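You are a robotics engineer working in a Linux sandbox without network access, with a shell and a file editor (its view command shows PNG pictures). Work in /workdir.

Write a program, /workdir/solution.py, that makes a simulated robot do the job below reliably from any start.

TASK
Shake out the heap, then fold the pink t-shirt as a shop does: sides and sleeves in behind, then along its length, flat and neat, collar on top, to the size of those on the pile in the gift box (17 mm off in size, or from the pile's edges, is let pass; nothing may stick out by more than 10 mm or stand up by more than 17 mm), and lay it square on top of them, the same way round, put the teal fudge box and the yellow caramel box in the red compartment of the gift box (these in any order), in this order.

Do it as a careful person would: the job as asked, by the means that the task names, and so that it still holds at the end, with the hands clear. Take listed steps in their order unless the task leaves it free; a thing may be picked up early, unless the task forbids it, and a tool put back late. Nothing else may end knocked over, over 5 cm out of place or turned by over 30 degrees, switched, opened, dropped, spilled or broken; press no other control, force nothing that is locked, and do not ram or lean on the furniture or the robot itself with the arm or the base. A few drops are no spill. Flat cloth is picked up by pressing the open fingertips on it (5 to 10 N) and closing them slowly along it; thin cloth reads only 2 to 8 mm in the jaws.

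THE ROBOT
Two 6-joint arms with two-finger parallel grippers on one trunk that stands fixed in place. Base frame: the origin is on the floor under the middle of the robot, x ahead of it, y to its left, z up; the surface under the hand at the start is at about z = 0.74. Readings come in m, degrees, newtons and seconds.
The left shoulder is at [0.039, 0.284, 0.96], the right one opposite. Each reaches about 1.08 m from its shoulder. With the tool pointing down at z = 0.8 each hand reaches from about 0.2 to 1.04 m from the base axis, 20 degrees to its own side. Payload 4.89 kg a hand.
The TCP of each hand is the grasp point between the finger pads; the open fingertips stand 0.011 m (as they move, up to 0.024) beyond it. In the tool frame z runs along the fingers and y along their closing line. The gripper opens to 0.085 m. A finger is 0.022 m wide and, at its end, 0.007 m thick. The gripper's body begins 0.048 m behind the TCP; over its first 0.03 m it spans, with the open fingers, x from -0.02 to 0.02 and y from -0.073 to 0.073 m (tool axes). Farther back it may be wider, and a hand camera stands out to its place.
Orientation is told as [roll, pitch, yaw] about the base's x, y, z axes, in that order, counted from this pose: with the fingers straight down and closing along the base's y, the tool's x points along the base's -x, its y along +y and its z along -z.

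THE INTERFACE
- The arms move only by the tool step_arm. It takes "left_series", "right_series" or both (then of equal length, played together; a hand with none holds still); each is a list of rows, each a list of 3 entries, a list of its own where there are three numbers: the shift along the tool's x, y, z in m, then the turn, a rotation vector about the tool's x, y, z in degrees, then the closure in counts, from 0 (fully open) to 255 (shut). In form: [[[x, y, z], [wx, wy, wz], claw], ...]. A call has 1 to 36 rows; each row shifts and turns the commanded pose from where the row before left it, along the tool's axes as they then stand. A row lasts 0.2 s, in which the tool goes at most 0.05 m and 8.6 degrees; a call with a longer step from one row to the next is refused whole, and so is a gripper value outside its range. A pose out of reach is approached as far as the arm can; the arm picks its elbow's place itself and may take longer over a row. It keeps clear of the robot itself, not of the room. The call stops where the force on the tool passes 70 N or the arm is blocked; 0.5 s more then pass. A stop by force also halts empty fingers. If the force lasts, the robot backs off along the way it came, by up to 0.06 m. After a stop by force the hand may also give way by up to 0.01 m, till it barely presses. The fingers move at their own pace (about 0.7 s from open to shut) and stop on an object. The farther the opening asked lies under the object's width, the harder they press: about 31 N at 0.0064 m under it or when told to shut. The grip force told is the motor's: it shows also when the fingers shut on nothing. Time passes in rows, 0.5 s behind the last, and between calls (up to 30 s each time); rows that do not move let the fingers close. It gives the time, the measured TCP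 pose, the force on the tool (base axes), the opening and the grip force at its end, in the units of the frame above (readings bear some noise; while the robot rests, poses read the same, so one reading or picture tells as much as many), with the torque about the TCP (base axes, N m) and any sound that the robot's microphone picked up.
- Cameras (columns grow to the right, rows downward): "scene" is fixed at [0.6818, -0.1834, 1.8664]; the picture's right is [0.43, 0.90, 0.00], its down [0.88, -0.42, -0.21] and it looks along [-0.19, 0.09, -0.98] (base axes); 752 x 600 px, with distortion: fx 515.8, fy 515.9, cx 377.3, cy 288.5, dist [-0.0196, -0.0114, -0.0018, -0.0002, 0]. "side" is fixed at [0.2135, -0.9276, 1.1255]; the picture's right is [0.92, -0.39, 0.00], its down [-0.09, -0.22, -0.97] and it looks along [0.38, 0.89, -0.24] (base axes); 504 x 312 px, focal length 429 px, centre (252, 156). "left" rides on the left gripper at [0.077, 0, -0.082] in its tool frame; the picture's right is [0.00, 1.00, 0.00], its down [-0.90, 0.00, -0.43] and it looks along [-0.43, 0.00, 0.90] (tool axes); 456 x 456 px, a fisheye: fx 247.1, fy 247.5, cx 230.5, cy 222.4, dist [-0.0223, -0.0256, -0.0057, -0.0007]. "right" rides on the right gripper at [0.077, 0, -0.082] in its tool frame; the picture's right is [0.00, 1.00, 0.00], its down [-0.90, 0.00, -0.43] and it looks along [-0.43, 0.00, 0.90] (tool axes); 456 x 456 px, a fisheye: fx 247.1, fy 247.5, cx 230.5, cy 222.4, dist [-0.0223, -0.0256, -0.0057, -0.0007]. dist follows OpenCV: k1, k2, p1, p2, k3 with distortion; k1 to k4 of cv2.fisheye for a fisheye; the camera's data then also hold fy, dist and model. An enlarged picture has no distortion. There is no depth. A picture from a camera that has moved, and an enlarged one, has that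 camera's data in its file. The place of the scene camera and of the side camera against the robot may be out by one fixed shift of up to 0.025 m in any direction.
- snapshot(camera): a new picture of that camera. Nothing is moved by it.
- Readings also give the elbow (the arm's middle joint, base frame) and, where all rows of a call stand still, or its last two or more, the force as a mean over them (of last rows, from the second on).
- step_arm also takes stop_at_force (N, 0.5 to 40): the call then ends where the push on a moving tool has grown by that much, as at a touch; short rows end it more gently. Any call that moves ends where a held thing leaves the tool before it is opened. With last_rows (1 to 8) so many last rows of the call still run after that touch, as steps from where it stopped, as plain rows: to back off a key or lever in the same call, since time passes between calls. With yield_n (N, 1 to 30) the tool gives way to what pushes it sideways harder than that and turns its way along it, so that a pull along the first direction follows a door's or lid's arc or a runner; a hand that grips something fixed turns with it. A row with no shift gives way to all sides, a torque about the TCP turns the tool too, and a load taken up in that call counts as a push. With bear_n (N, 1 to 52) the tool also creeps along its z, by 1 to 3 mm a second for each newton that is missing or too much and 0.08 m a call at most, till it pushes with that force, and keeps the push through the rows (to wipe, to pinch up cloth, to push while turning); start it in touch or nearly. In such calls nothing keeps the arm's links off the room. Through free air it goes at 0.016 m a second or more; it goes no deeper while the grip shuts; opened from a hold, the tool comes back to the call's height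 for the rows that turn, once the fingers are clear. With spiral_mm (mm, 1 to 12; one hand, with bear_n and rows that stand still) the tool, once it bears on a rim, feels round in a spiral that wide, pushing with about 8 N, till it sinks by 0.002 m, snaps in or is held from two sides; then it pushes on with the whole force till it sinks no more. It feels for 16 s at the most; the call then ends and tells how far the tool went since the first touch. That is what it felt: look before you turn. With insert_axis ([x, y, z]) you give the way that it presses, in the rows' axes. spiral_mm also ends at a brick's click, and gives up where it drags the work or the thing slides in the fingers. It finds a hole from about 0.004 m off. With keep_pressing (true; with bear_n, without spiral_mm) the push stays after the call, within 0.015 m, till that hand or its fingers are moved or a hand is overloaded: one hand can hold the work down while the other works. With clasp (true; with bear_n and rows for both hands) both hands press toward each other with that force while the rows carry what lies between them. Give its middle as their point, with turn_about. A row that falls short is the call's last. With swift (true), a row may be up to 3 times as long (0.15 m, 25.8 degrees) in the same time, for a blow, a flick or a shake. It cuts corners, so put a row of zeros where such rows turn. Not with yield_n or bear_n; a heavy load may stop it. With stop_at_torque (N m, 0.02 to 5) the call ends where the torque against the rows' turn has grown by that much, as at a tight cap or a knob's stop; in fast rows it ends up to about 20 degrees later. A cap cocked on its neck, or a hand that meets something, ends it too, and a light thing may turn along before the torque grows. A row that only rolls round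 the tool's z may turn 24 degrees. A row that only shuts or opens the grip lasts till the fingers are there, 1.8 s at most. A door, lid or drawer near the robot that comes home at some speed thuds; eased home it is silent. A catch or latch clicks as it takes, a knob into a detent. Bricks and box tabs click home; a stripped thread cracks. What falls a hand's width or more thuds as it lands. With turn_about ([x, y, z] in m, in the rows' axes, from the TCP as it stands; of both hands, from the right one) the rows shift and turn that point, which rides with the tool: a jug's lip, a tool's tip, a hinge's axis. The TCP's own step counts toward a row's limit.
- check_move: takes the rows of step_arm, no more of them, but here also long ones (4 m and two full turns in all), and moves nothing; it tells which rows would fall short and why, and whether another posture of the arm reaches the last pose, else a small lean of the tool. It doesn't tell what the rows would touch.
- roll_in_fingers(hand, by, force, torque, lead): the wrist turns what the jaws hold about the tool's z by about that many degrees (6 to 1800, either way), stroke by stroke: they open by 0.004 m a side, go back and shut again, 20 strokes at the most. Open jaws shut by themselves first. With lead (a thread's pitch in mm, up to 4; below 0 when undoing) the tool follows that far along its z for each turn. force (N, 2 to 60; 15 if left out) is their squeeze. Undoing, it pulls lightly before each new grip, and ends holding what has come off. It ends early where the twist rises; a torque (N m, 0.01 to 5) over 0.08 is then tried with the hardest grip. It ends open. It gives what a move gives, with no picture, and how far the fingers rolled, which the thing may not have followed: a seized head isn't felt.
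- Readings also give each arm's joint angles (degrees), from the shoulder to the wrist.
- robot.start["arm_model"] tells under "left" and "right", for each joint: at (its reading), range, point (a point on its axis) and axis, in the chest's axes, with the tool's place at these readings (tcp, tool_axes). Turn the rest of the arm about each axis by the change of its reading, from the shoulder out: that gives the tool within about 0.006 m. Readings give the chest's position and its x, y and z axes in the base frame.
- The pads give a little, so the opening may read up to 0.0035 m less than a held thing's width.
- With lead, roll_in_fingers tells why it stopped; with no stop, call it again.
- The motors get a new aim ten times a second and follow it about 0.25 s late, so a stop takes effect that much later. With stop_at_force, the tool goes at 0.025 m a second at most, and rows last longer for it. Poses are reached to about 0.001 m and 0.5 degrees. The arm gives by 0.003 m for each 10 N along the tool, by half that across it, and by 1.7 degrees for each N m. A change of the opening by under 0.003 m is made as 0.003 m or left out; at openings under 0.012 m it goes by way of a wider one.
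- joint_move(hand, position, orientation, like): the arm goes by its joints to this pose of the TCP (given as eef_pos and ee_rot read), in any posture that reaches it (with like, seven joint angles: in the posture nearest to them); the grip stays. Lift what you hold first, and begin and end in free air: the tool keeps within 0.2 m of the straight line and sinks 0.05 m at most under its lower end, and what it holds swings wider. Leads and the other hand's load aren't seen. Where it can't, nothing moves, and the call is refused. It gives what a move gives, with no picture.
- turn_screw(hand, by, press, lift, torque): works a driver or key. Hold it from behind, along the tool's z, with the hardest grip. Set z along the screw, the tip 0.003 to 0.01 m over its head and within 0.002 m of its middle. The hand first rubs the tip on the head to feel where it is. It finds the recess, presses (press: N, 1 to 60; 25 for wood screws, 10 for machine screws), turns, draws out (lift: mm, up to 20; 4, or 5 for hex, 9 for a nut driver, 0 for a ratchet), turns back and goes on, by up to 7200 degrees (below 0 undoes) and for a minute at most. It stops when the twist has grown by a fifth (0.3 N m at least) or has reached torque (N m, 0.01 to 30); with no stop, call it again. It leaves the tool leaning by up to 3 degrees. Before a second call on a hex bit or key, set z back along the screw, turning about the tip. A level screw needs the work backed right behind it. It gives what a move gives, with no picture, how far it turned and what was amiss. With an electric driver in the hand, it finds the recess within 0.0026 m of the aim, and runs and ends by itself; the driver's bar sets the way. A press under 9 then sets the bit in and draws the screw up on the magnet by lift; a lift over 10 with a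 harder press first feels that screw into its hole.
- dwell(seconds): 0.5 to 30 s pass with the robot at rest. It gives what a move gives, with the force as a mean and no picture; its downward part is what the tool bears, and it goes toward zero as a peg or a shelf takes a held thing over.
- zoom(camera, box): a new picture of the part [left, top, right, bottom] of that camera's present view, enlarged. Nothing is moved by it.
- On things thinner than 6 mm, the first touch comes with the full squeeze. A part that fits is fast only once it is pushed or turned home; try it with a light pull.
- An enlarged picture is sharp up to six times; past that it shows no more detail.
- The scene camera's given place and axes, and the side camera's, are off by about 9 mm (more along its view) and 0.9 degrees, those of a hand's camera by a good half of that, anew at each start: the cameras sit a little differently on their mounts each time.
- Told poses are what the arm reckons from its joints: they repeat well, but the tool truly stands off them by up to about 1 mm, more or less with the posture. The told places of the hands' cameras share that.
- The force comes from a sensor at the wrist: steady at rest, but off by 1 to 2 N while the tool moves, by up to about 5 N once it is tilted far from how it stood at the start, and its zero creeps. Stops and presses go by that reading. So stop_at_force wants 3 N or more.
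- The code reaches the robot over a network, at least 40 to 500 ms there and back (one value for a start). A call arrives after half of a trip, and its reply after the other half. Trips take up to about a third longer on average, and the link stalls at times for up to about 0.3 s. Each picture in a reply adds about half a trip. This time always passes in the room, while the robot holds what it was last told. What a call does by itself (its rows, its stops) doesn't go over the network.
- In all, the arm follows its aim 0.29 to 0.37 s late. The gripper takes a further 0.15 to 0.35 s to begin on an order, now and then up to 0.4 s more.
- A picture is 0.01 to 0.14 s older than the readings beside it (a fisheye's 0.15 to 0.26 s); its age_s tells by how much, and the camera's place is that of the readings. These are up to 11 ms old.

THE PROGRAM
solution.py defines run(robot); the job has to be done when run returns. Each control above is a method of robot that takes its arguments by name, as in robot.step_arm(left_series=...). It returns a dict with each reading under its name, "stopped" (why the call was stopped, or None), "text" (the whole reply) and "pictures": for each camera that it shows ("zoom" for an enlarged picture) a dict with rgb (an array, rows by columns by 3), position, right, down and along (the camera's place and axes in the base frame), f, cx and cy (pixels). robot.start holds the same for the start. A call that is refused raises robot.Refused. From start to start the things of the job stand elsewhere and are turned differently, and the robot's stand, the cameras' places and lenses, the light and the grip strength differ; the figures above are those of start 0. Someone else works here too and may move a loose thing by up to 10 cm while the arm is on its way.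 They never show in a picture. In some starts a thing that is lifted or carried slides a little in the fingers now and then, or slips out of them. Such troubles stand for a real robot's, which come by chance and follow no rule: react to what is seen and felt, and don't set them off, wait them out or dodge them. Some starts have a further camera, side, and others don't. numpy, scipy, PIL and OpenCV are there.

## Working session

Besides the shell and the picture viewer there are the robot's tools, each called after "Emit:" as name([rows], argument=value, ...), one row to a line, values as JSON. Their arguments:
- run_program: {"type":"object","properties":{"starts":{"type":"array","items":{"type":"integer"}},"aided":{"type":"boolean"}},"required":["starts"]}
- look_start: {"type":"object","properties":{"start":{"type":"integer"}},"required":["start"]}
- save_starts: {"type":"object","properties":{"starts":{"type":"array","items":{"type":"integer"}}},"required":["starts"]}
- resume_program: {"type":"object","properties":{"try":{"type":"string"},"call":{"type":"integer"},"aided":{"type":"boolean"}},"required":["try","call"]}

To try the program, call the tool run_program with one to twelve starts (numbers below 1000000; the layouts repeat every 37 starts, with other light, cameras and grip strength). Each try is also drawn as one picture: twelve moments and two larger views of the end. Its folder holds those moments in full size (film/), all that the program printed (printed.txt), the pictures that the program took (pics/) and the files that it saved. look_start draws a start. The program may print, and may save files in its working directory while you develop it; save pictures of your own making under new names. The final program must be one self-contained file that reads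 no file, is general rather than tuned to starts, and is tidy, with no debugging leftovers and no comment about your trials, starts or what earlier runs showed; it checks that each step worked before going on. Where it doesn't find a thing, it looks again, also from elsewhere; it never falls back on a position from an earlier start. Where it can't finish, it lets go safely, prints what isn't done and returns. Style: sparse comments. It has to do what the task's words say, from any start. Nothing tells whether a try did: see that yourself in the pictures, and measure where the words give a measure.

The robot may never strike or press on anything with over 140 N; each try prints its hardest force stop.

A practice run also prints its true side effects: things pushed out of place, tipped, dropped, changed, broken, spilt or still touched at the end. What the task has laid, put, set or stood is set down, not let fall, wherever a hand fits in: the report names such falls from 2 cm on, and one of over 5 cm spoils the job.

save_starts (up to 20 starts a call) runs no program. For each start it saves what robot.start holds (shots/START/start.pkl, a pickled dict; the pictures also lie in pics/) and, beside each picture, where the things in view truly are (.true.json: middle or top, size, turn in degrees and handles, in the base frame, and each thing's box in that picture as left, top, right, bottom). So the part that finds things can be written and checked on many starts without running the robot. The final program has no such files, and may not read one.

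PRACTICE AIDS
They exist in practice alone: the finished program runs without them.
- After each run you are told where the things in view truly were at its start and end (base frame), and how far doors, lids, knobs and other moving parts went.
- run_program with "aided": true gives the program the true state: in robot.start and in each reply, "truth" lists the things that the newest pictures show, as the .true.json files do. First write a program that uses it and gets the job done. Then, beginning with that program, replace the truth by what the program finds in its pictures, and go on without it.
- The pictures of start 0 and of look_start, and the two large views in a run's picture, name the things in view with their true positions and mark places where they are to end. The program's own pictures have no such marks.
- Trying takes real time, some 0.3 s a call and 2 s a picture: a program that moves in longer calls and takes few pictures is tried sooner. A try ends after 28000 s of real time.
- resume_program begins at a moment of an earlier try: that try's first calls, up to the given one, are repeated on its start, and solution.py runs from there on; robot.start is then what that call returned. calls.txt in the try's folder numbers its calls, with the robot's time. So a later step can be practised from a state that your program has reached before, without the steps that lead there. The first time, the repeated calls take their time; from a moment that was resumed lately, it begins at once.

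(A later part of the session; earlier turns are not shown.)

```bash
cd /workdir; for i in 2 5 7 10 12 13 14 15; do echo "== $i: $(cat runs/018_start$i/printed.txt)"; grep '^LID\|^SETB\|gap\|^     >\|^HEI\|^PILE\|^MOVE\|Error' runs/018_start$i/log.txt | grep -v 'changed by as much' | cut -c1-150 | head -12; done
```

```text
== 2: 
HEIGHT left [-0.0016  0.0008 -0.0084]
PILE (1.0423,0.1034) yaw -41.5 size 0.2302 x 0.1964 | COMP (0.9212,0.2094) yaw 48.5 size 0.2372 x 0.0525
LID teal left (0.9054,0.3088) yaw 48.8 size 0.0755 x 0.0365 err [-0.1  0.4] 0.8
MOVE left [0.958 0.251] (270, (np.float64(-41.18592453002931), np.float64(-41.47854995727539)), 4)
LID yellow left (0.8243,0.2194) yaw 48.5 size 0.0755 x 0.0365 err [ 0.9 -0.2] 0.5
MOVE left [0.884 0.167] (270, (np.float64(-41.46770858764648), np.float64(-41.478549957275376)), 0)
== 5: 
HEIGHT left [ 0.0017 -0.0032 -0.0048]
PILE (0.5658,0.2393) yaw -7.2 size 0.2295 x 0.1908 | COMP (0.4042,0.2610) yaw 82.8 size 0.2372 x 0.0491
LID teal left (0.3337,0.3295) yaw 82.7 size 0.0760 x 0.0370 err [-0.3 -1.3] -0.3
MOVE left [0.411 0.317] (270, (np.float64(-7.340187072753871), np.float64(-7.214263916015636)), -4)
LID yellow left (0.3182,0.2537) yaw 2.7 size 0.0755 x 0.0365 err [ 1.7 -0.8] -0.3
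MOVE left [0.397 0.205] (270, (np.float64(-87.27368903160092), np.float64(-7.214263916015618)), 0)
SETBACK Missed the fingers didn't keep hold of it
LID yellow left (0.3188,0.2531) yaw 3.1 size 0.0755 x 0.0365 err [ 1.2 -0.2] 0.1
MOVE left [0.397 0.205] (270, (np.float64(-86.90594196319583), np.float64(-7.214263916015618)), 0)
SETBACK Missed the fingers didn't keep hold of it
LID yellow left (0.3184,0.2533) yaw 2.4 size 0.0760 x 0.0365 err [ 1.6 -0.4] -0.6
MOVE left [0.377 0.043] (0, (np.float64(2.385944128036492), np.float64(2.385944128036492)), 0)
== 7: 
HEIGHT left [ 0.0039 -0.0062 -0.0208]
PILE (0.6197,0.3169) yaw -2.9 size 0.2302 x 0.1906 | COMP (0.4568,0.3260) yaw 87.1 size 0.2385 x 0.0499
LID teal left (0.3826,0.3894) yaw 87.1 size 0.0760 x 0.0365 err [ 0.6 -0.4] 0.1
MOVE left [0.46  0.382] (270, (np.float64(-2.862403869628867), np.float64(-2.862403869628917)), 0)
LID yellow left (0.3772,0.2691) yaw 87.0 size 0.0760 x 0.0370 err [ 0.9 -0.8] -0.0
MOVE left [0.454 0.27 ] (270, (np.float64(-3.012786865234336), np.float64(-2.8624038696289062)), 0)
== 10: 
HEIGHT left [-0.0011  0.0021 -0.0085]
PILE (0.9684,0.1764) yaw -41.8 size 0.2291 x 0.1917 | COMP (0.8480,0.2845) yaw 48.2 size 0.2368 x 0.0538
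LID teal left (0.8424,0.4079) yaw 7.6 size 0.0755 x 0.0365 err [-1.5 -0.7] -0.4
MOVE left [0.885 0.326] (90, (np.float64(97.59464359283447), np.float64(-41.82016754150392)), 0)
LID yellow left (0.7502,0.2935) yaw 47.8 size 0.0760 x 0.0365 err [-1.2  0.5] -0.2
MOVE left [0.811 0.243] (270, (np.float64(-42.18592453002931), np.float64(-41.82016754150389)), 0)
== 12: 
HEIGHT left [ 0.0005 -0.0001 -0.0077]
PILE (0.5122,0.1827) yaw 1.8 size 0.2287 x 0.1895 | COMP (0.3491,0.1787) yaw 91.8 size 0.2376 x 0.0495
LID teal left (0.2691,0.2379) yaw 91.7 size 0.0755 x 0.0360 err [ 1.1 -2. ] -0.3
MOVE left [0.347 0.235] (270, (np.float64(1.7357052564620368), np.float64(1.7714698314666677)), -4)
LID yellow left (0.2628,0.1336) yaw 62.4 size 0.0755 x 0.0360 err [ 1.8 -0.4] 0.4
MOVE left [0.351 0.123] (270, (np.float64(-27.565048217773366), np.float64(1.7714698314666748)), 0)
== 13: 
HEIGHT left [-0.0004  0.0006 -0.0053]
PILE (0.5176,0.1819) yaw -8.2 size 0.2273 x 0.1889 | COMP (0.3568,0.2068) yaw 81.8 size 0.2380 x 0.0500
LID teal left (0.2877,0.2599) yaw 95.8 size 0.0760 x 0.0360 err [ 1.  -1.4] -0.2
MOVE left [0.365 0.262] (270, (np.float64(5.788977146148671), np.float64(-8.226715087890632)), -4)
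LID yellow left (0.2659,0.1397) yaw 100.4 size 0.0755 x 0.0360 err [-0.1 -2.1] 0.4
MOVE left [0.349 0.151] (270, (np.float64(10.388857841491667), np.float64(-8.226715087890614)), 0)
== 14: 
HEIGHT left [-0.0051 -0.0003 -0.0001]
PILE (0.5108,0.2233) yaw -4.0 size 0.2321 x 0.1906 | COMP (0.3488,0.2357) yaw 86.0 size 0.2382 x 0.0488
LID teal left (0.2626,0.2895) yaw 154.0 size 0.0760 x 0.0370 err [-2.4 -0.6] 0.0
MOVE left [0.334 0.016] (180, (np.float64(-25.974388122558565), np.float64(-25.974388122558565)), -15)
SETBACK Missed the fingers didn't keep hold of it
LID teal left (0.2625,0.2893) yaw 153.4 size 0.0765 x 0.0370 err [-2.4 -0.8] -0.6
MOVE left [0.334 0.016] (180, (np.float64(-26.5650482177735), np.float64(-26.5650482177735)), -15)
SETBACK Missed the fingers didn't keep hold of it
LID teal left (0.2630,0.2895) yaw 154.1 size 0.0765 x 0.0370 err [-2.  -0.4] 0.1
MOVE left [0.334 0.016] (180, (np.float64(-25.86634826660152), np.float64(-25.86634826660152)), -15)
SETBACK Missed the fingers didn't keep hold of it
LID teal left (0.2629,0.2894) yaw 154.0 size 0.0760 x 0.0370 err [-2.1 -0.6] 0.0
== 15: 
HEIGHT left [ 0.0067 -0.0028 -0.0039]
PILE (0.8641,0.2443) yaw -3.5 size 0.2285 x 0.1895 | COMP (0.7010,0.2552) yaw 86.5 size 0.2378 x 0.0502
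LID teal left (0.6264,0.3206) yaw 86.5 size 0.0755 x 0.0360 err [1.4 0.5] 0.5
MOVE left [0.704 0.311] (270, (np.float64(-3.4682312011718945), np.float64(-3.4566268920898295)), 0)
LID yellow left (0.6190,0.2005) yaw 87.1 size 0.0755 x 0.0365 err [1.5 1.1] 1.1
MOVE left [0.698 0.199] (270, (np.float64(-2.86240386962894), np.float64(-3.456626892089858)), 0)
```

```bash
cd /workdir && ls && wc -l src/* dev/* && cat build.sh && cat src/10_motion.py
```

```text
build.sh
dev
old
pics
runs
shots
solution.py
src
start0
views
    294 src/10_motion.py
    147 src/20_vision.py
    172 src/30_finding.py
    124 src/40_site.py
    355 src/50_shirt.py
     97 src/60_sweets.py
     17 src/70_run.py
    110 dev/base0.py
     32 dev/dbg.py
     15 dev/e1.py
     51 dev/e2.py
     41 dev/e3.py
     32 dev/e4.py
     53 dev/e5.py
    122 dev/e6.py
    155 dev/e7.py
     40 dev/e8.py
     53 dev/fake.py
      3 dev/known.py
     34 dev/lib.py
   2001 dev/m0.jpg
   1820 dev/m12.jpg
   4732 dev/m18.jpg
   1776 dev/m6.jpg
      8 dev/mont.py
     21 dev/probe.py
   1369 dev/side.jpg
     63 dev/spy.py
      5 dev/sweets.py
    510 dev/v.jpg
     79 dev/v1.py
   1353 dev/v2.jpg
     31 dev/viz.py
  15715 total
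#!/bin/bash
cd /workdir
if [ -n "$1" ]; then cat src/*.py dev/dbg.py dev/known.py dev/spy.py "$@" > solution.py; else cat src/*.py > solution.py; fi
import cv2
import numpy as np
from scipy import ndimage, optimize
from scipy.spatial import cKDTree
from scipy.spatial.transform import Rotation

HANDS = ("left", "right")
UP = np.array([0.0, 0.0, 1.0])
TOOL_DOWN = np.diag([-1.0, 1.0, -1.0])
SHUT = 255
STRETCHED = 0.806

TABLE = 0.74
BOARD_TOP, BOX_FLOOR, PILE_TOP = TABLE + 0.008, TABLE + 0.012, TABLE + 0.052
CLEAR = TABLE + 0.17
SWEET_LENGTH, SWEET_WIDTH, SWEET_HEIGHT = 0.075, 0.036, 0.024
SHIRT_LENGTH = 0.43


class Setback(Exception):
    """A step didn't work."""


class Missed(Setback):
    """A grasp took nothing, so the step can simply be tried again."""


def unit(v):
    v = np.asarray(v, float)
    return v / (np.linalg.norm(v) + 1e-12)


def norm(v):
    return float(np.linalg.norm(v))


def rms(v):
    return float(np.sqrt(np.mean(np.square(v))))


def bearing(v):
    return float(np.degrees(np.arctan2(v[1], v[0])))


def heading(deg):
    return np.array([np.cos(np.radians(deg)), np.sin(np.radians(deg))])


def perp(v):
    return np.array([-v[1], v[0]])


def wrap(deg, period=360.0):
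    return (deg + period / 2) % period - period / 2


def first_found(results):
    return next((result for result in results if result is not None), None)


def in_step(stages):
    return {h: [stage[h] for stage in stages] for h in stages[0]}


def claw_for(opening):
    return int(np.clip(round(SHUT * (1 - opening / 0.0852)), 0, SHUT))


def tip_length(opening):
    return 0.0239 - 2.5 * max(opening - 0.012, 0.0) ** 2


def orientation(yaw, lean):
    """Tool axes for a yaw and a lean: the way, and by how many degrees, the fingers point off the vertical."""
    tilt = Rotation.from_rotvec([lean[1], -lean[0], 0.0], degrees=True)
    return (tilt * Rotation.from_euler("z", yaw, degrees=True)).as_matrix() @ TOOL_DOWN


def fingertips_at(place, z, yaw, lean, opening=0.004):
    """Where the TCP is when the fingertips stand over a place with their lowest corner at height z."""
    axes = orientation(yaw, lean)
    corner = 0.011 * abs(axes[2, 0]) + (opening / 2 + 0.005) * abs(axes[2, 1])
    return np.append(place[:2], z + corner) - tip_length(opening) * axes[:, 2]


def apart(a, b):
    """The least room between two sets of balls."""
    return float((np.linalg.norm(a[:, None, :3] - b[None, :, :3], axis=-1) - a[:, None, 3] - b[None, :, 3]).min())


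class Pose:
    """A waypoint; what is None stays as it is."""

    def __init__(self, p=None, yaw=None, lean=None, claw=None):
        self.p = None if p is None else np.array(p, float)
        self.lean = None if lean is None else np.array(lean, float)
        self.yaw, self.claw = yaw, claw

    def after(self, other):
        pairs = zip((self.p, self.yaw, self.lean, self.claw), (other.p, other.yaw, other.lean, other.claw))
        return Pose(*(old if new is None else new for new, old in pairs))


class Arms:
    def __init__(self, robot):
        self.robot = robot
        self.now = robot.start
        self.claw = {h: SHUT if self.now[h + "_grasp_force"] > 5 else claw_for(self.opening(h)) for h in HANDS}
        self.base = {"left": np.array([0.06, 0.42, 0.96]), "right": np.array([0.06, -0.42, 0.96])}

    def position(self, hand):
        return np.array(self.now[hand + "_eef_pos"])

    def axes(self, hand):
        return Rotation.from_euler("xyz", self.now[hand + "_ee_rot"], degrees=True).as_matrix() @ TOOL_DOWN

    def force(self, hand):
        return np.array(self.now[hand + "_ft_force"])

    def opening(self, hand):
        return self.now[hand + "_opening"]

    def arm_bearing(self, hand, p):
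        d = p[:2] - self.base[hand][:2]
        offset = np.degrees(np.arcsin(min(1.0, 0.134 / max(norm(d), 1e-6))))
        return bearing(d) + (offset if hand == "left" else -offset)

    def pose(self, hand):
        p, axes = self.position(hand), self.axes(hand)
        lean = unit(axes[:2, 2]) * np.degrees(np.arccos(np.clip(-axes[2, 2], -1, 1)))
        yaw = bearing((orientation(0, lean) @ TOOL_DOWN).T @ -axes[:, 0])
        middle = self.arm_bearing(hand, p - 0.242 * axes[:, 2])
        return Pose(p, middle + wrap(yaw - middle), lean, self.claw[hand])

    def wrist(self, hand, p, along):
        """The wrist's three joints, from the tool back to the forearm's end, and the step from the arm's plane inward."""
        last = p - 0.242 * along
        across = np.append(perp(heading(self.arm_bearing(hand, last))), 0.0)
        inward = across * (-0.134 if hand == "left" else 0.134)
        middle = last - 0.1 * unit(np.cross(along, across))
        return last, middle, middle - inward, inward

    def span(self, hand, p, lean):
        """Distance from shoulder to wrist that a pose asks of the arm."""
        return norm(self.wrist(hand, p, orientation(0, lean)[:, 2])[2] - self.base[hand])

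    def body(self, hand, p, axes):
        """Balls (x, y, z, radius) that cover an arm."""
        last, middle, first, inward = self.wrist(hand, p, axes[:, 2])
        base = self.base[hand]
        span = min(norm(first - base), 0.816)
        way = unit(first - base)
        foot = (0.425 ** 2 - 0.392 ** 2 + span ** 2) / (2 * span)
        elbow = base + foot * way + np.sqrt(max(0.425 ** 2 - foot ** 2, 0.0)) * unit(UP - way[2] * way)
        x, y, z = axes.T
        links = [(base + inward, elbow + inward, 0.06), (elbow + 1.1 * inward, elbow, 0.068), (elbow, first, 0.048),
                 (first, middle, 0.05), (middle, last + 0.2 * (last - middle), 0.048),
                 (last - 0.02 * z, p - 0.085 * z, 0.045), (p - 0.06 * z - 0.055 * y, p - 0.06 * z + 0.055 * y, 0.024),
                 (p - 0.09 * z, p - 0.09 * z + 0.077 * x, 0.026), (p - 0.02 * y, p + 0.02 * y, 0.02)]
        steps = np.linspace(0, 1, 9)[:, None]
        return np.vstack([np.c_[a + steps * (b - a), np.full(len(steps), r)] for a, b, r in links])

    def gap(self, tools):
        """The least room between the two arms, for a place and axes of each tool."""
        return apart(*(self.body(h, *tools[h]) for h in HANDS))

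    def cramped(self, hand, p, lean):
        """Whether the wrist would come too near the arm's own foot."""
        wrist = p - 0.242 * orientation(0, lean)[:, 2]
        return norm(wrist[:2] - self.base[hand][:2]) < np.interp(p[2], [0.8, 0.9, 1.1], [0.29, 0.24, 0.21])

    def fits(self, hand, p, lean):
        return self.span(hand, p, lean) <= STRETCHED and not self.cramped(hand, p, lean)

    def reaching(self, hand, p, lean=(0.0, 0.0)):
        """The lean nearest to the given one with which the arm reaches p."""
        lean = np.array(lean, float)
        if self.fits(hand, p, lean):
            return lean
        outward = unit(p[:2] - self.base[hand][:2])
        most = (-45.0 if self.cramped(hand, p, lean) else 80.0) * outward
        low, high = 0.0, 1.0
        for _ in range(9):
            mid = (low + high) / 2
            low, high = (low, mid) if self.fits(hand, p, lean + mid * (most - lean)) else (mid, high)
        return lean + high * (most - lean)

    def tips_at(self, hand, place, z, yaw, lean=(0.0, 0.0), opening=0.004):
        """The pose that brings the fingertips to height z over a place, leaning more where the reach asks for it."""
        for _ in range(2):
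            lean = self.reaching(hand, fingertips_at(place, z, yaw, lean, opening), lean)
        return Pose(fingertips_at(place, z, yaw, lean, opening), yaw, lean)

    def tips(self, hand):
        return self.position(hand) + tip_length(self.opening(hand)) * self.axes(hand)[:, 2]

    def yaw_for(self, hand, place, yaw, period=360.0):
        """The equivalent yaw nearest to the middle of the wrist's range."""
        middle = self.arm_bearing(hand, np.asarray(place))
        return middle + wrap(yaw - middle, period)

    def path(self, ways, step, turn):
        """Yields the tools' places and axes, and the claws, from row to row."""
        at = {h: self.pose(h) for h in ways}
        for i in range(max(len(w) for w in ways.values())):
            goal = {h: w[i].after(at[h]) if i < len(w) else at[h] for h, w in ways.items()}
            ends = {h: [self.reaching(h, q.p, q.lean) for q in (at[h], goal[h])] for h in ways}
            count = max(max(norm(goal[h].p - at[h].p) / step,
                            np.hypot(goal[h].yaw - at[h].yaw, norm(ends[h][1] - ends[h][0])) / turn) for h in ways)
            count = max(1, int(np.ceil(count - 1e-6)))
            for k in range(1, count + 1):
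                t, tools = k / count, {}
                for h in ways:
                    p = at[h].p + t * (goal[h].p - at[h].p)
                    lean = self.reaching(h, p, ends[h][0] + t * (ends[h][1] - ends[h][0]))
                    tools[h] = (p, orientation(at[h].yaw + t * (goal[h].yaw - at[h].yaw), lean))
                yield tools, {h: goal[h].claw for h in ways}
            at = goal

    def room(self, ways):
        """The least gap between the arms along the ways."""
        still = {h: (self.position(h), self.axes(h)) for h in HANDS}
        return min(self.gap({**still, **tools}) for tools, _ in self.path(ways, 0.05, 15.0))

    def rows(self, ways, step, turn):
        state = {h: (self.position(h) - self.give(h), self.axes(h)) for h in ways}
        series = {h: [] for h in ways}
        for tools, claws in self.path(ways, step, turn):
            self.append_rows(series, state, tools, claws, max(step, 0.048), max(turn, 8.2))
        return series

    @staticmethod
    def append_rows(series, state, targets, claws, longest, widest):
        turns = {h: Rotation.from_matrix(state[h][1].T @ axes) for h, (_, axes) in targets.items()}
        parts = max(max(norm(p - state[h][0]) / longest, np.degrees(turns[h].magnitude()) / widest)
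                    for h, (p, _) in targets.items())
        parts = max(1, int(np.ceil(parts - 0.03)))
        for h, (p, _) in targets.items():
            shift, turn = (p - state[h][0]) / parts, turns[h].as_rotvec(degrees=True) / parts
            for _ in range(parts):
                here, axes = state[h]
                series[h].append([(axes.T @ shift).tolist(), turn.tolist(), int(claws[h])])
                state[h] = (here + shift, axes @ Rotation.from_rotvec(turn, degrees=True).as_matrix())

    def give(self, hand):
        """How far a push from below holds the tool off its commanded place."""
        push = self.force(hand)[2]
        return UP * 0.0003 * push if push > 3 and self.axes(hand)[2, 2] < -0.8 else np.zeros(3)

    def play(self, series, **options):
        """Runs rows; False where a stop or the reach cut them short."""
        for first in range(0, len(next(iter(series.values()))), 36):
            part = {h: rows[first:first + 36] for h, rows in series.items()}
            self.now = self.robot.step_arm(**{h + "_series": rows for h, rows in part.items()}, **options)
            self.claw.update({h: rows[-1][2] for h, rows in part.items()})
            if self.now["stopped"] or "out of reach" in self.now["text"]:
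                return False
        return True

    def go(self, ways, step=0.048, turn=8.0, **options):
        """Leads the hands through their waypoints, in step with each other."""
        ways = {h: w if isinstance(w, list) else [w] for h, w in ways.items()}
        if step > 0.048 or turn > 8.2:
            options["swift"] = True
        return self.play(self.rows(ways, step, turn), **options)

    def work_claws(self, hands, claws, **options):
        return self.play({h: [[[0, 0, 0], [0, 0, 0], c] for c in claws] for h in hands}, **options)

    def travel(self, goals, settle=0):
        """Takes empty hands to their goals, above all that stands on the table and clear of each other."""
        ways = {}
        for h, goal in goals.items():
            here = self.pose(h)
            goal = goal.after(here)
            floor = CLEAR if norm(goal.p[:2] - here.p[:2]) > 0.08 else 0.0
            over = np.append(goal.p[:2], max(goal.p[2], floor))
            ways[h] = [Pose(np.append(here.p[:2], max(here.p[2], floor))), Pose(over, goal.yaw, goal.lean, goal.claw), goal]
        plans = [ways]
        if len(ways) == 2:
            for first, second in (HANDS, HANDS[::-1]):
                rise, *rest = ways[second]
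                aside = self.parked(second)
                halfway = Pose((aside.p + rest[0].p) / 2, rest[0].yaw, rest[0].lean)
                plans += [{first: ways[first], second: [rise, wait, Pose(), *rest]} for wait in (Pose(), halfway, aside)]
            plans.append({h: [w[0], self.parked(h), *w[1:]] for h, w in ways.items()})
        plan = next((plan for plan in plans if self.room(plan) > 0.015), None) or max(plans, key=self.room)
        longest = max(len(w) for w in plan.values())
        plan = {h: w + [Pose()] * (longest + settle - len(w)) for h, w in plan.items()}
        return self.go(plan, step=0.11, turn=20.0)

    def parked(self, hand):
        side = 1 if hand == "left" else -1
        return Pose([0.45, side * 0.5, 1.08], side * 20.0, (0, 0))
```

```bash
cd /workdir && cat src/20_vision.py src/30_finding.py
```

```text
class View:
    """A picture with the camera that took it."""

    def __init__(self, picture):
        self.rgb = np.asarray(picture["rgb"])
        self.position = np.array(picture["position"], float)
        self.axes = np.array([picture[k] for k in ("right", "down", "along")], float).T
        self.focal = np.array([picture["f"], picture.get("fy", picture["f"])], float)
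        self.centre = np.array([picture["cx"], picture["cy"]], float)
        self.model, self.dist = picture.get("model"), picture.get("dist")

    def project(self, points):
        x, y, z = np.moveaxis((np.asarray(points, float) - self.position) @ self.axes, -1, 0)
        if self.model == "fisheye":
            r = np.hypot(x, y) + 1e-12
            angle = np.minimum(np.arctan2(r, z), 1.3)
            scale = angle * np.polyval([*self.dist[::-1], 1.0], angle ** 2) / r
            return np.stack([x * scale, y * scale], -1) * self.focal + self.centre
        x, y = x / np.maximum(z, 1e-3), y / np.maximum(z, 1e-3)
        if self.dist is not None:
            k1, k2, p1, p2, k3 = self.dist
            r2 = np.minimum(x * x + y * y, 1.5)
            scale = 1 + r2 * (k1 + r2 * (k2 + r2 * k3))
            x, y = x * scale + 2 * p1 * x * y + p2 * (r2 + 2 * x * x), y * scale + p1 * (r2 + 2 * y * y) + 2 * p2 * x * y
        return np.stack([x, y], -1) * self.focal + self.centre

    def plan(self, grid, z):
        """The picture as seen from straight above, true for what lies at height z; black where it has nothing."""
        at = self.project(grid.points(z)).astype(np.float32)
        return cv2.remap(self.rgb, at[..., 0], at[..., 1], cv2.INTER_LINEAR)

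    def tints(self, grid, z):
        """Plans of the log ratios red to green and blue to green, counted from the table's grey, and of brightness."""
        rgb = cv2.GaussianBlur(self.rgb.astype(np.float32), (0, 0), 0.6)
        logs = np.log(rgb + 8.0)
        red, blue, light = logs[..., 0] - logs[..., 1], logs[..., 2] - logs[..., 1], rgb.max(-1)
        grey = (np.abs(red) < 0.12) & (blue > -0.12) & (blue < 0.25) & (light > 80) & (light < 250)
        if grey.sum() > 200:
            red, blue = red - np.median(red[grey]), blue - np.median(blue[grey])
        at = self.project(grid.points(z)).astype(np.float32)
        return Tints(*(cv2.remap(layer, at[..., 0], at[..., 1], cv2.INTER_LINEAR) for layer in (red, blue, light)))


class Tints:
    def __init__(self, red, blue, light):
        self.red, self.blue, self.light = red, blue, light

    def pink(self):
        washed = (self.light >= 248) & (self.red > 0.08)
        return ((self.red > 0.19) | washed) & (self.red < 0.62) & (self.blue > -0.04) & (self.light > 45)

    def scarlet(self):
        return (self.red > 0.55) & (self.blue > -0.28) & (self.light > 55)

    def pale(self):
        return (np.abs(self.red) < 0.17) & (self.blue > -0.24) & (self.light > 85)

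    def teal(self):
        return (self.red < -0.25) & (self.light > 60)

    def yellow(self):
        return (self.blue + self.red < -0.3) & (self.blue < -0.35) & (self.red > -0.15) & (self.red < 0.35) & (self.light > 120)


class Grid:
    """A map of the table: rows run against the heading, columns to its right."""

    def __init__(self, centre, half, cell, yaw=0.0):
        self.centre, self.cell = np.array(centre[:2], float), cell
        self.shape = tuple(int(round(2 * h / cell)) + 1 for h in np.broadcast_to(half, 2))
        self.axes = -np.array([perp(heading(yaw)), heading(yaw)])
        self.middle = (np.array(self.shape[::-1]) - 1) / 2

    def place(self, pixels):
        return self.centre + (np.asarray(pixels, float) - self.middle) @ self.axes * self.cell

    def pixel(self, places):
        return (np.asarray(places, float)[..., :2] - self.centre) @ self.axes.T / self.cell + self.middle

    def points(self, z):
        rows, columns = np.mgrid[:self.shape[0], :self.shape[1]]
        return np.dstack([self.place(np.dstack([columns, rows])), np.broadcast_to(z, self.shape)])

    def disc(self, radius):
        size = 2 * max(1, int(round(radius / self.cell))) + 1
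        return cv2.getStructuringElement(cv2.MORPH_ELLIPSE, (size, size))

    def opened(self, mask, radius):
        return cv2.morphologyEx(mask.astype(np.uint8), cv2.MORPH_OPEN, self.disc(radius)) > 0

    def closed(self, mask, radius):
        return cv2.morphologyEx(mask.astype(np.uint8), cv2.MORPH_CLOSE, self.disc(radius)) > 0

    def grown(self, mask, radius):
        return cv2.dilate(mask.astype(np.uint8), self.disc(radius)) > 0

    def blobs(self, mask, least, most=np.inf):
        """The connected parts with an area in that range, largest first, their holes filled."""
        labels = ndimage.label(mask)[0]
        areas = np.bincount(labels.ravel())[1:] * self.cell ** 2
        return [ndimage.binary_fill_holes(labels == i + 1) for i in np.argsort(-areas) if least <= areas[i] <= most]

    def centroid(self, mask):
        return self.place(ndimage.center_of_mass(mask)[::-1])

    def outline(self, mask):
        contours = cv2.findContours(mask.astype(np.uint8), cv2.RETR_EXTERNAL, cv2.CHAIN_APPROX_NONE)[0]
        return self.place(max(contours, key=cv2.contourArea)[:, 0])


class Frame:
    """A place and heading on the table: u runs along the heading, v to its left."""

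    def __init__(self, origin, yaw, length=0.0, width=0.0):
        self.origin, self.yaw, self.length, self.width = np.array(origin[:2], float), yaw, length, width
        self.along, self.left = heading(yaw), perp(heading(yaw))

    def at(self, u, v=0.0):
        return self.origin + u * self.along + v * self.left

    def of(self, places):
        return (np.asarray(places)[..., :2] - self.origin) @ np.array([self.along, self.left]).T


def rectangle(points, facing):
    """The least rectangle round the points; its long side heads within a quarter turn of facing."""
    centre, (length, width), yaw = cv2.minAreaRect((points * 1000).astype(np.float32))
    if width > length:
        length, width, yaw = width, length, yaw + 90
    return Frame(np.array(centre) / 1000, facing + wrap(yaw - facing, 180), length / 1000, width / 1000)


def squared(outline, frame, band=(-0.35, 0.3)):
    """The frame turned onto the outline's midline within a band of its length, and set round the outline."""
    for _ in range(2):
        u, v = frame.of(outline).T
        stations = np.linspace(*band, 12) * np.ptp(u) + (u.min() + u.max()) / 2
        middles = [(v[near].min() + v[near].max()) / 2 for near in np.abs(u - stations[:, None]) < 0.004]
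        frame = Frame(frame.origin, frame.yaw + np.degrees(np.arctan(np.polyfit(stations, middles, 1)[0])))
    low, high = frame.of(outline).min(0), frame.of(outline).max(0)
    return Frame(frame.at(*(low + high) / 2), frame.yaw, *(high - low))


def farthest(points, way):
    return points[np.argmax(points @ way)]


def find_cloth(view, around, half, cell=0.001, z=TABLE + 0.005):
    """The outline of the pink shirt, or None."""
    grid = Grid(around, half, cell)
    tints = view.tints(grid, z)
    pink = grid.opened(tints.pink(), 0.004)
    blobs = grid.blobs(pink, 0.008)
    return grid.outline(blobs[0]) if blobs else None


def print_area(view, outline, z):
    """How much of the red print on the shirt's front shows within an outline."""
    grid = Grid(outline.mean(0), 0.35, 0.002)
    inside = cv2.fillPoly(np.zeros(grid.shape, np.uint8), [grid.pixel(outline).astype(np.int32)], 1)
    return (grid.opened(view.tints(grid, z).scarlet(), 0.006) & (inside > 0)).sum() * grid.cell ** 2


def find_pile(view, around, half, cell=0.001):
    """The top shirt of the pile: a pale rectangle round a red print."""
    grid = Grid(around, half, cell)
    tints = view.tints(grid, PILE_TOP)
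    pale = grid.opened(tints.pale(), 0.004)
    for top in grid.blobs(pale, 0.025, 0.055):
        pile = rectangle(grid.outline(top), 0.0)
        printed = (top & tints.scarlet()).sum() * cell ** 2 > 0.001
        if printed and top.sum() * cell ** 2 > 0.85 * pile.length * pile.width and pile.length < 1.5 * pile.width:
            return squared(grid.outline(top), pile)
    return None


def find_compartment(view, pile):
    """The long red floor beside the pile, heading to the pile's left."""
    grid = Grid(pile.origin, 0.3, 0.001)
    for blob in grid.blobs(grid.opened(view.tints(grid, BOX_FLOOR + 0.012).scarlet(), 0.004), 0.006, 0.025):
        floor = rectangle(grid.outline(blob), pile.yaw + 90)
        if floor.length > 3 * floor.width and floor.length > 0.8 * pile.width:
            return floor
    return None


def refind_compartment(view, floor):
    """The red floor near where it was, though sweets may cover part of it."""
    grid = Grid(floor.origin, (0.27, 0.18), 0.001, floor.yaw)
    red = grid.opened(view.tints(grid, BOX_FLOOR + 0.012).scarlet(), 0.002)
    size = np.array([floor.length, floor.width])
    cover = ndimage.uniform_filter(red.astype(float), (size / grid.cell).astype(int))
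    if cover.max() < 0.25:
        return None
    peak = Frame(grid.place(np.unravel_index(cover.argmax(), cover.shape)[::-1]), floor.yaw)
    points = grid.place(np.argwhere(red)[:, ::-1])
    found = rectangle(points[(np.abs(peak.of(points)) < size / 2 + (0.03, 0.012)).all(1)], floor.yaw)
    return found if np.abs(size - (found.length, found.width)).max() < 0.014 else None


def find_box(view, around, half, cell=0.001):
    """The pile, heading away from the compartment, and the compartment; or None."""
    pile = find_pile(view, around, half, cell)
    floor = pile and find_compartment(view, pile)
    if floor is None:
        return None
    return Frame(pile.at(0.003), floor.yaw - 90, pile.length + 0.007, pile.width + 0.007), floor


def find_table_edge(view, pile):
    """The table's near edge to the right of the gift box, heading into the table; None where it isn't seen."""
    best, edge = 0.45, None
    for yaw in pile.yaw + np.arange(-14, 14.1, 1.0):
        grid = Grid(pile.at(-0.3, -0.42), (0.16, 0.2), 0.004, yaw)
        tints = view.tints(grid, TABLE)
        seen = tints.light > 12
        floor = np.where(tints.light < 70, 1.0, np.clip((-tints.blue - 0.06) / 0.1, 0, 1))
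        rise = ((floor[2:] - floor[:-2]) * (seen[2:] & seen[:-2])).mean(1)
        rise = np.convolve(rise, [0.25, 0.5, 0.25], "same")
        if rise.max() > best:
            best, edge = rise.max(), Frame(grid.place([grid.middle[0], np.argmax(rise) + 1]), yaw)
    return edge


def find_cuff(view, outline, z):
    """The square-ended, stitched tab that sticks out of the cloth.

    Gives a score, a frame that heads outward from the tab's end, and the side of its longer edge: the sleeve's top.
    """
    tree, inside = cKDTree(outline), outline.mean(0)
    grid = Grid(inside, 0.35, 0.001)
    shade = np.log(cv2.GaussianBlur(view.plan(grid, z).astype(np.float32).sum(-1), (0, 0), 0.8) + 10)
    rim = np.array([(0.0, v) for v in np.linspace(-0.031, 0.031, 11)]
                   + [(-u, side * 0.039) for side in (1, -1) for u in (0.008, 0.014, 0.02, 0.028, 0.036)])
    band = np.mgrid[-0.02:-0.0025:0.001, -0.03:0.031:0.002][..., None]
    best = (-np.inf, None, 0)
    for first in outline[::3]:
        for second in outline[np.abs(np.linalg.norm(outline - first, axis=1) - 0.06) < 0.0007]:
            tab = Frame((first + second) / 2, bearing(second - first) - 90)
            if tab.along @ unit(tab.origin - inside) > 0.6:
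                off = tree.query(tab.at(rim[:, :1], rim[:, 1:]))[0]
                left, right = rms(off[11:16]), rms(off[16:])
                misfit = 0.5 * rms(off[:11]) + 0.6 * rms(off[[11, 12, 16, 17]]) + min(left, right)
                across = cv2.remap(shade, grid.pixel(tab.at(*band)).astype(np.float32), None, cv2.INTER_LINEAR)
                across = ndimage.uniform_filter1d(across, 5, axis=1)
                stitch = np.percentile((np.minimum(across[:-8], across[8:]) - across[4:-4]).max(0), 20)
                score = 80 * min(stitch, 0.1) - 1000 * misfit
                if score > best[0]:
                    best = (score, tab, np.sign(right - left))
    return best


def find_sweet(view, around, half, colour, z):
    """The upper face of a sweet box, its top at height z."""
    grid = Grid(around, half, max(0.001, np.max(half) / 450))
    parts = grid.opened(getattr(view.tints(grid, z), colour)(), 0.002)
    for group in grid.blobs(grid.grown(parts, 0.012), 0.0035, 0.0095):
        lid = rectangle(grid.place(np.argwhere(group & parts)[:, ::-1]), 90.0)
        if 1.4 < lid.length / lid.width < 3.5 and 0.06 < lid.length < 0.1:
            return fitted(view, lid, z, (SWEET_LENGTH, SWEET_WIDTH if lid.width > 0.031 else SWEET_HEIGHT))
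    return None


def fitted(view, frame, z, size):
    """The frame moved and turned onto the sharpest edges that lie about its size apart."""
    best = (-1.0, frame)
    for yaw in frame.yaw + np.arange(-7, 7.1, 1.0):
        grid = Grid(frame.origin, np.array(size) / 2 + 0.014, 0.0005, yaw)
        plan, pairs = view.plan(grid, z).astype(float), []
        for profile, extent in zip((plan[:, 34:-34].mean(1), plan[34:-34].mean(0)), size):
            edge = np.linalg.norm(ndimage.gaussian_filter1d(profile, 2, axis=0, order=1), axis=1)
            gaps = range(int(0.93 * extent / grid.cell), int(1.07 * extent / grid.cell) + 1)
            pairs.append(max((min(edge[i], edge[i + n]) + 0.2 * (edge[i] + edge[i + n]), i + n / 2, n) for n in gaps
                             for i in range(len(edge) - n) if abs(2 * i + n + 1 - len(edge)) * grid.cell < 0.007))
        sharpness, middle, gaps = np.array(pairs).T
        if sharpness.sum() > best[0]:
            best = (sharpness.sum(), Frame(grid.place(middle[::-1]), yaw, *gaps * grid.cell))
    return best[1]


def shift_between(first, second, around, half, z):
    """How far the things round a place lie in the second view from where they lie in the first."""
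    grid = Grid(around, half, 0.001)
    plans = [cv2.GaussianBlur(view.tints(grid, z).red.clip(0, 0.6), (0, 0), 1.5) for view in (first, second)]
    margin = 35
    match = cv2.matchTemplate(plans[1], plans[0][margin:-margin, margin:-margin], cv2.TM_CCOEFF_NORMED)
    _, quality, _, best = cv2.minMaxLoc(match)
    return (np.array(best) - margin) @ grid.axes * grid.cell if quality > 0.85 else None


def hem_corners(outline, frame):
    """The far corners of the shirt, left and right."""
    return [farthest(outline, frame.along + side * frame.left) for side in (1, -1)]


def body_of(outline, frame):
    """A frame at the middle of the hem, heading away from the collar, with the size of the shirt's body; or None."""
    left, right = hem_corners(outline, frame)
    shirt = Frame((left + right) / 2, bearing(left - right) - 90)
    u, v = shirt.of(outline).T
    edges = [(u < -0.05) & (u > -0.2) & (side * v > 0.04) for side in (1, -1)]
    if min(edge.sum() for edge in edges) < 60:
        return None
    fits = [np.polyfit(u[edge], v[edge], 1) for edge in edges]
    slope, offset = np.mean(fits, 0)
    width = np.polyval(fits[0] - fits[1], -0.13)
    shirt = Frame(shirt.at(0, offset), shirt.yaw + np.degrees(np.arctan(slope)))
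    u, v = shirt.of(outline).T
    hem = np.median(u[(np.abs(v) < 0.35 * width) & (u > -0.1)])
    return Frame(shirt.at(hem), shirt.yaw, hem - u.min(), width)


def sticking_out(outline, frame):
    """How far anything stands out of the straight long sides of a folded shirt."""
    u, v = frame.of(outline).T
    sides = [side * v[(side * v > 0.3 * frame.width) & (np.abs(u) < 0.4 * frame.length)] for side in (1, -1)]
    return max(v.max() - np.median(sides[0]), -v.min() - np.median(sides[1]))
```

```bash
cd /workdir && cat src/40_site.py src/60_sweets.py src/70_run.py
```

```text
class Eyes:
    """The hand cameras, with how far each sits off its told place."""

    LOOKOUTS = (((0.58, 0.24, 0), (0.62, -0.33, 0)), ((0.8, 0.3, -20), (0.8, -0.3, 20)),
                ((0.45, 0.45, 30), (0.45, -0.5, -40)), ((0.55, 0.1, -60), (0.7, -0.55, 90)))

    def __init__(self, arms):
        self.arms = arms
        self.offset = {h: np.zeros(3) for h in HANDS}

    def view(self, hand):
        view = View(self.arms.robot.snapshot(camera=hand)["pictures"][hand])
        view.position += self.arms.axes(hand) @ self.offset[hand]
        return view

    def over(self, hand, place, height, yaw):
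        """The pose that holds a camera at a height above a place, or as near to it as the arm gets upright."""
        base = self.arms.base[hand][:2]
        tool = np.asarray(place[:2]) + 0.077 * heading(yaw)
        tool = base + unit(tool - base) * np.clip(norm(tool - base), 0.3, 0.84)
        return Pose(np.append(tool, TABLE + height - 0.082), self.arms.yaw_for(hand, tool, yaw), (0, 0), 0)

    def look(self, hand, place, height, yaw, others=None):
        self.arms.travel({hand: self.over(hand, place, height, yaw), **(others or {})}, settle=1)
        return self.view(hand)

    def look_round(self):
        """Yields both hands' pictures of the table, from one pair of places after another."""
        for places in self.LOOKOUTS:
            self.arms.travel({h: Pose((x, y, TABLE + 0.42), yaw, (0, 0), 0) for h, (x, y, yaw) in zip(HANDS, places)}, 1)
            yield [self.view(h) for h in HANDS]

    def search(self, finder, name):
        found = first_found(finder(view) for views in self.look_round() for view in views)
        if found is None:
            raise Setback(f"{name} is nowhere to be seen")
        return found

    def true_up(self, places, heights):
        """Sees the same things from one spot with each hand turned both ways: half their shift is the camera's error."""
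        arms, views = self.arms, {h: [] for h in places}
        away = {h: p[:2] - arms.base[h][:2] for h, p in places.items()}
        spots = {h: arms.base[h][:2] + unit(d) * np.clip(norm(d), 0.42, 0.8) for h, d in away.items()}
        for turn in (-90, 90):
            arms.travel({h: self.over(h, spot, heights[h], arms.arm_bearing(h, spot) + turn) for h, spot in spots.items()}, 1)
            for h in places:
                views[h].append(self.view(h))
        for h, (first, second) in views.items():
            shift = shift_between(first, second, places[h], 0.17, places[h][2])
            if shift is not None and norm(shift) < 0.04:
                half = np.append(shift / 2, 0.0)
                self.offset[h] -= arms.axes(h).T @ half
                first.position += half
                second.position -= half
        return views

    def true_height(self, hand, place, z, half, yaw, others):
        """Sees a flat thing from either side: its shift tells how far the camera's height is off."""
        first, second = (self.look(hand, place + side * 0.12 * perp(heading(yaw)), 0.42, yaw, others) for side in (1, -1))
        shift, base = shift_between(first, second, place, half, z), (second.position - first.position)[:2]
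        if shift is not None and norm(base) > 0.1:
            error = (first.position[2] - z) * (1 / (1 - shift @ base / norm(base) ** 2) - 1)
            self.offset[hand] += self.arms.axes(hand).T @ (np.clip(error, -0.025, 0.025) * UP)


class Site:
    """Where the pile and the compartment are, and the bench: the clear stretch of table to their right."""

    WHOLE_TABLE = ((0.7, 0.0), (0.6, 0.85), 0.003)

    def __init__(self, arms):
        self.arms, self.eyes = arms, Eyes(arms)
        box = cloth = None
        for views in self.eyes.look_round():
            box = box or first_found(find_box(view, *self.WHOLE_TABLE) for view in views)
            cloth = first_found(find_cloth(view, *self.WHOLE_TABLE) for view in views[::-1])
            if box and cloth is not None:
                break
        else:
            raise Setback("the gift box or the shirt is nowhere to be seen")
        self.pile, self.compartment = box
        edge = find_table_edge(views[1], self.pile) or Frame(self.compartment.origin - 0.11 * self.pile.along, self.pile.yaw)
        self.bench = Frame(edge.at(0, edge.of(self.compartment.origin)[1] - 0.41), edge.yaw)
        self.edge = self.bench.origin @ self.bench.along
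        self.heap = cloth.mean(0)
        places = {"left": np.append(self.pile.at(-0.03), PILE_TOP), "right": np.append(self.heap, TABLE + 0.01)}
        self.heap_views = self.eyes.true_up(places, {"left": 0.42, "right": 0.38})["right"]
        self.eyes.true_height("left", self.pile.origin, PILE_TOP, 0.085, self.pile.yaw, {"right": arms.parked("right")})

    def at(self, u, v, height):
        return np.append(self.bench.at(u, v), TABLE + height)

    def view_box(self, u, v):
        return self.eyes.look("left", self.pile.at(u, v), 0.42, self.pile.yaw, {"right": self.arms.parked("right")})

    def measure_pile(self):
        for v in (0.0, 0.0, 0.06):
            box = find_box(self.view_box(-0.05, v), self.pile.origin, 0.32)
            box = box or self.eyes.search(lambda view: find_box(view, *self.WHOLE_TABLE), "the pile")
            moved = norm(box[0].origin - self.pile.origin)
            self.pile, self.compartment = box
            if moved < 0.04:
                return

    def follow_box(self, u=-0.05):
        """Finds the box again by its compartment, now that the pile is covered; gives the picture."""
        for v in (0.0, 0.06, -0.06):
            view = self.view_box(u, v)
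            floor = refind_compartment(view, self.compartment)
            if floor is not None:
                if norm(floor.origin - self.compartment.origin) > 0.006:
                    place = floor.at(*self.compartment.of(self.pile.origin))
                    self.pile, self.compartment = Frame(place, floor.yaw - 90, self.pile.length, self.pile.width), floor
                return view
        raise Setback("the compartment is nowhere to be seen")

    def on_board(self, place, margin=0.0):
        along, across = self.compartment.of(place)
        return abs(along) < 0.135 + margin and abs(across + 0.104) < 0.21 + margin

    def on_bench(self, place):
        return not self.on_board(place, 0.05) and self.bench.of(place)[0] > 0.02


class Packer:
    """Puts the sweet boxes in the compartment, one in each half."""

    def __init__(self, site):
        self.site, self.arms, self.eyes = site, site.arms, site.eyes
        self.packed = {}
        self.view = site.follow_box(-0.15)

    def footing(self, place):
        floor = self.site.compartment
        if (np.abs(floor.of(place)) < (floor.length / 2, floor.width / 2)).all():
            return BOX_FLOOR
        return BOARD_TOP if self.site.on_board(place) else TABLE

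    def inside(self, lid):
        floor = self.site.compartment
        corners = floor.of([lid.at(u * lid.length / 2, v * lid.width / 2) for u in (1, -1) for v in (1, -1)])
        return (np.abs(corners) < (floor.length / 2 + 0.003, floor.width / 2 + 0.003)).all()

    def locate(self, colour):
        """Finds a sweet box, and measures it from straight above with the hand that is to take it."""
        top = BOARD_TOP + SWEET_HEIGHT
        lid = find_sweet(self.view, self.site.compartment.origin, 0.3, colour, top)
        for turn in (0, 0, 40, -40):
            if lid is None:
                lid = self.eyes.search(lambda view: find_sweet(view, *Site.WHOLE_TABLE[:2], colour, top), f"the {colour} box")
            expected = lid.origin
            hand, other = HANDS[::1 if expected[1] > -0.1 else -1]
            view = self.eyes.look(hand, expected, 0.33, self.site.pile.yaw + turn, {other: self.arms.parked(other)})
            lid = find_sweet(view, expected, 0.2, colour, self.footing(expected) + SWEET_HEIGHT)
            if lid is not None and norm(lid.origin - expected) < 0.02:
                return hand, lid
        raise Missed(f"the {colour} box couldn't be measured")

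    def grip_pose(self, place, yaw, tilt, height):
        lean = tilt * heading(yaw)
        return Pose(fingertips_at(place, self.footing(place) + height, yaw, lean, 0.08), yaw, lean)

    def choose_grip(self, hand, lid, place, yaw, turns, tilts):
        """The turn to the box, the two yaws and the least tilt about the closing line with which the arm moves it there."""
        arms = self.arms
        for tilt in tilts:
            ways = [(turn, arms.yaw_for(hand, lid.origin, lid.yaw + turn)) for turn in turns]
            for turn, way in sorted(ways, key=lambda pair: abs(pair[1] - arms.arm_bearing(hand, lid.origin))):
                ends = (way, way if yaw is None else arms.yaw_for(hand, place, yaw))
                poses = [self.grip_pose(p, end, tilt, height) for p, end in zip((lid.origin, place), ends) for height in (0, 0.06)]
                if abs(way - arms.arm_bearing(hand, lid.origin)) < 150 and all(arms.fits(hand, q.p, q.lean) for q in poses):
                    return turn, ends, tilt
        return None

    def move(self, hand, lid, place, turn, yaws, tilt):
        """Takes a sweet box by its ends or its sides, and sets it down at a place."""
        arms = self.arms
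        width = SWEET_LENGTH if turn % 180 else lid.width
        wide = claw_for(width + 0.014)
        high, low, down, up = (self.grip_pose(lid.origin, yaws[0], tilt, height) for height in (0.1, 0.031, 0.006, 0.055))
        arms.travel({hand: high.after(Pose(claw=wide))})
        held = arms.go({hand: low}) and arms.go({hand: down}, stop_at_force=5)
        if held:
            arms.work_claws([hand], [claw_for(width - 0.007)])
            held = abs(arms.opening(hand) - width) < 0.006 and arms.now[hand + "_grasp_force"] > 5
        if held:
            over, low, down = (self.grip_pose(place, yaws[1], tilt, height) for height in (0.051, 0.031, 0.0))
            held = arms.go({hand: [up, over, low]})
            if arms.opening(hand) > width - 0.005:
                arms.go({hand: down}, stop_at_force=3)
        arms.work_claws([hand], [wide])
        arms.go({hand: Pose(arms.position(hand) - 0.07 * arms.axes(hand)[:, 2])})
        if not held:
            raise Missed("the fingers didn't keep hold of it")

    def pack(self, colour):
        site, misses = self.site, 0
        for _ in range(8):
            try:
                hand, lid = self.locate(colour)
                taken = [site.compartment.of(other.origin)[0] for other in self.packed.values()]
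                side = -np.sign(taken[0]) if taken else np.sign(site.compartment.of(lid.origin)[0] + 1e-6)
                place = site.compartment.at(side * 0.056)
                grip = self.choose_grip(hand, lid, place, site.pile.yaw, (90, 270), (0, 4, -4, 8, 12, 16, 20, 25))
                if grip is None or misses == 2:
                    turns, misses = (0, 180) if misses == 2 else (0, 90, 180, 270), 0
                    place = site.compartment.at(-0.22)
                    grip = self.choose_grip(hand, lid, place, None, turns, sorted(range(-30, 31, 5), key=abs))
                if grip is None:
                    raise Setback(f"the {colour} box is out of reach")
                self.move(hand, lid, place, *grip)
            except Missed:
                misses += 1
            self.view = site.follow_box(-0.15)
            lid = find_sweet(self.view, site.compartment.origin, 0.3, colour, BOX_FLOOR + SWEET_HEIGHT)
            if lid is not None and self.inside(lid):
                self.packed[colour] = lid
                return
        raise Setback(f"the {colour} box couldn't be put in")


def run(robot):
    arms = Arms(robot)
    undone = ["folding the shirt and laying it on the pile", "packing the teal fudge box", "packing the yellow caramel box"]
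    try:
        site = Site(arms)
        site.measure_pile()
        Folder(site).work()
        undone.pop(0)
        packer = Packer(site)
        for colour in ("teal", "yellow"):
            packer.pack(colour)
            undone.pop(0)
    except (Setback, robot.Refused) as setback:
        print(f"Stopped, as {setback}. Not done: {', '.join(undone)}.")
    arms.travel({h: arms.parked(h).after(Pose(claw=0)) for h in HANDS})
```

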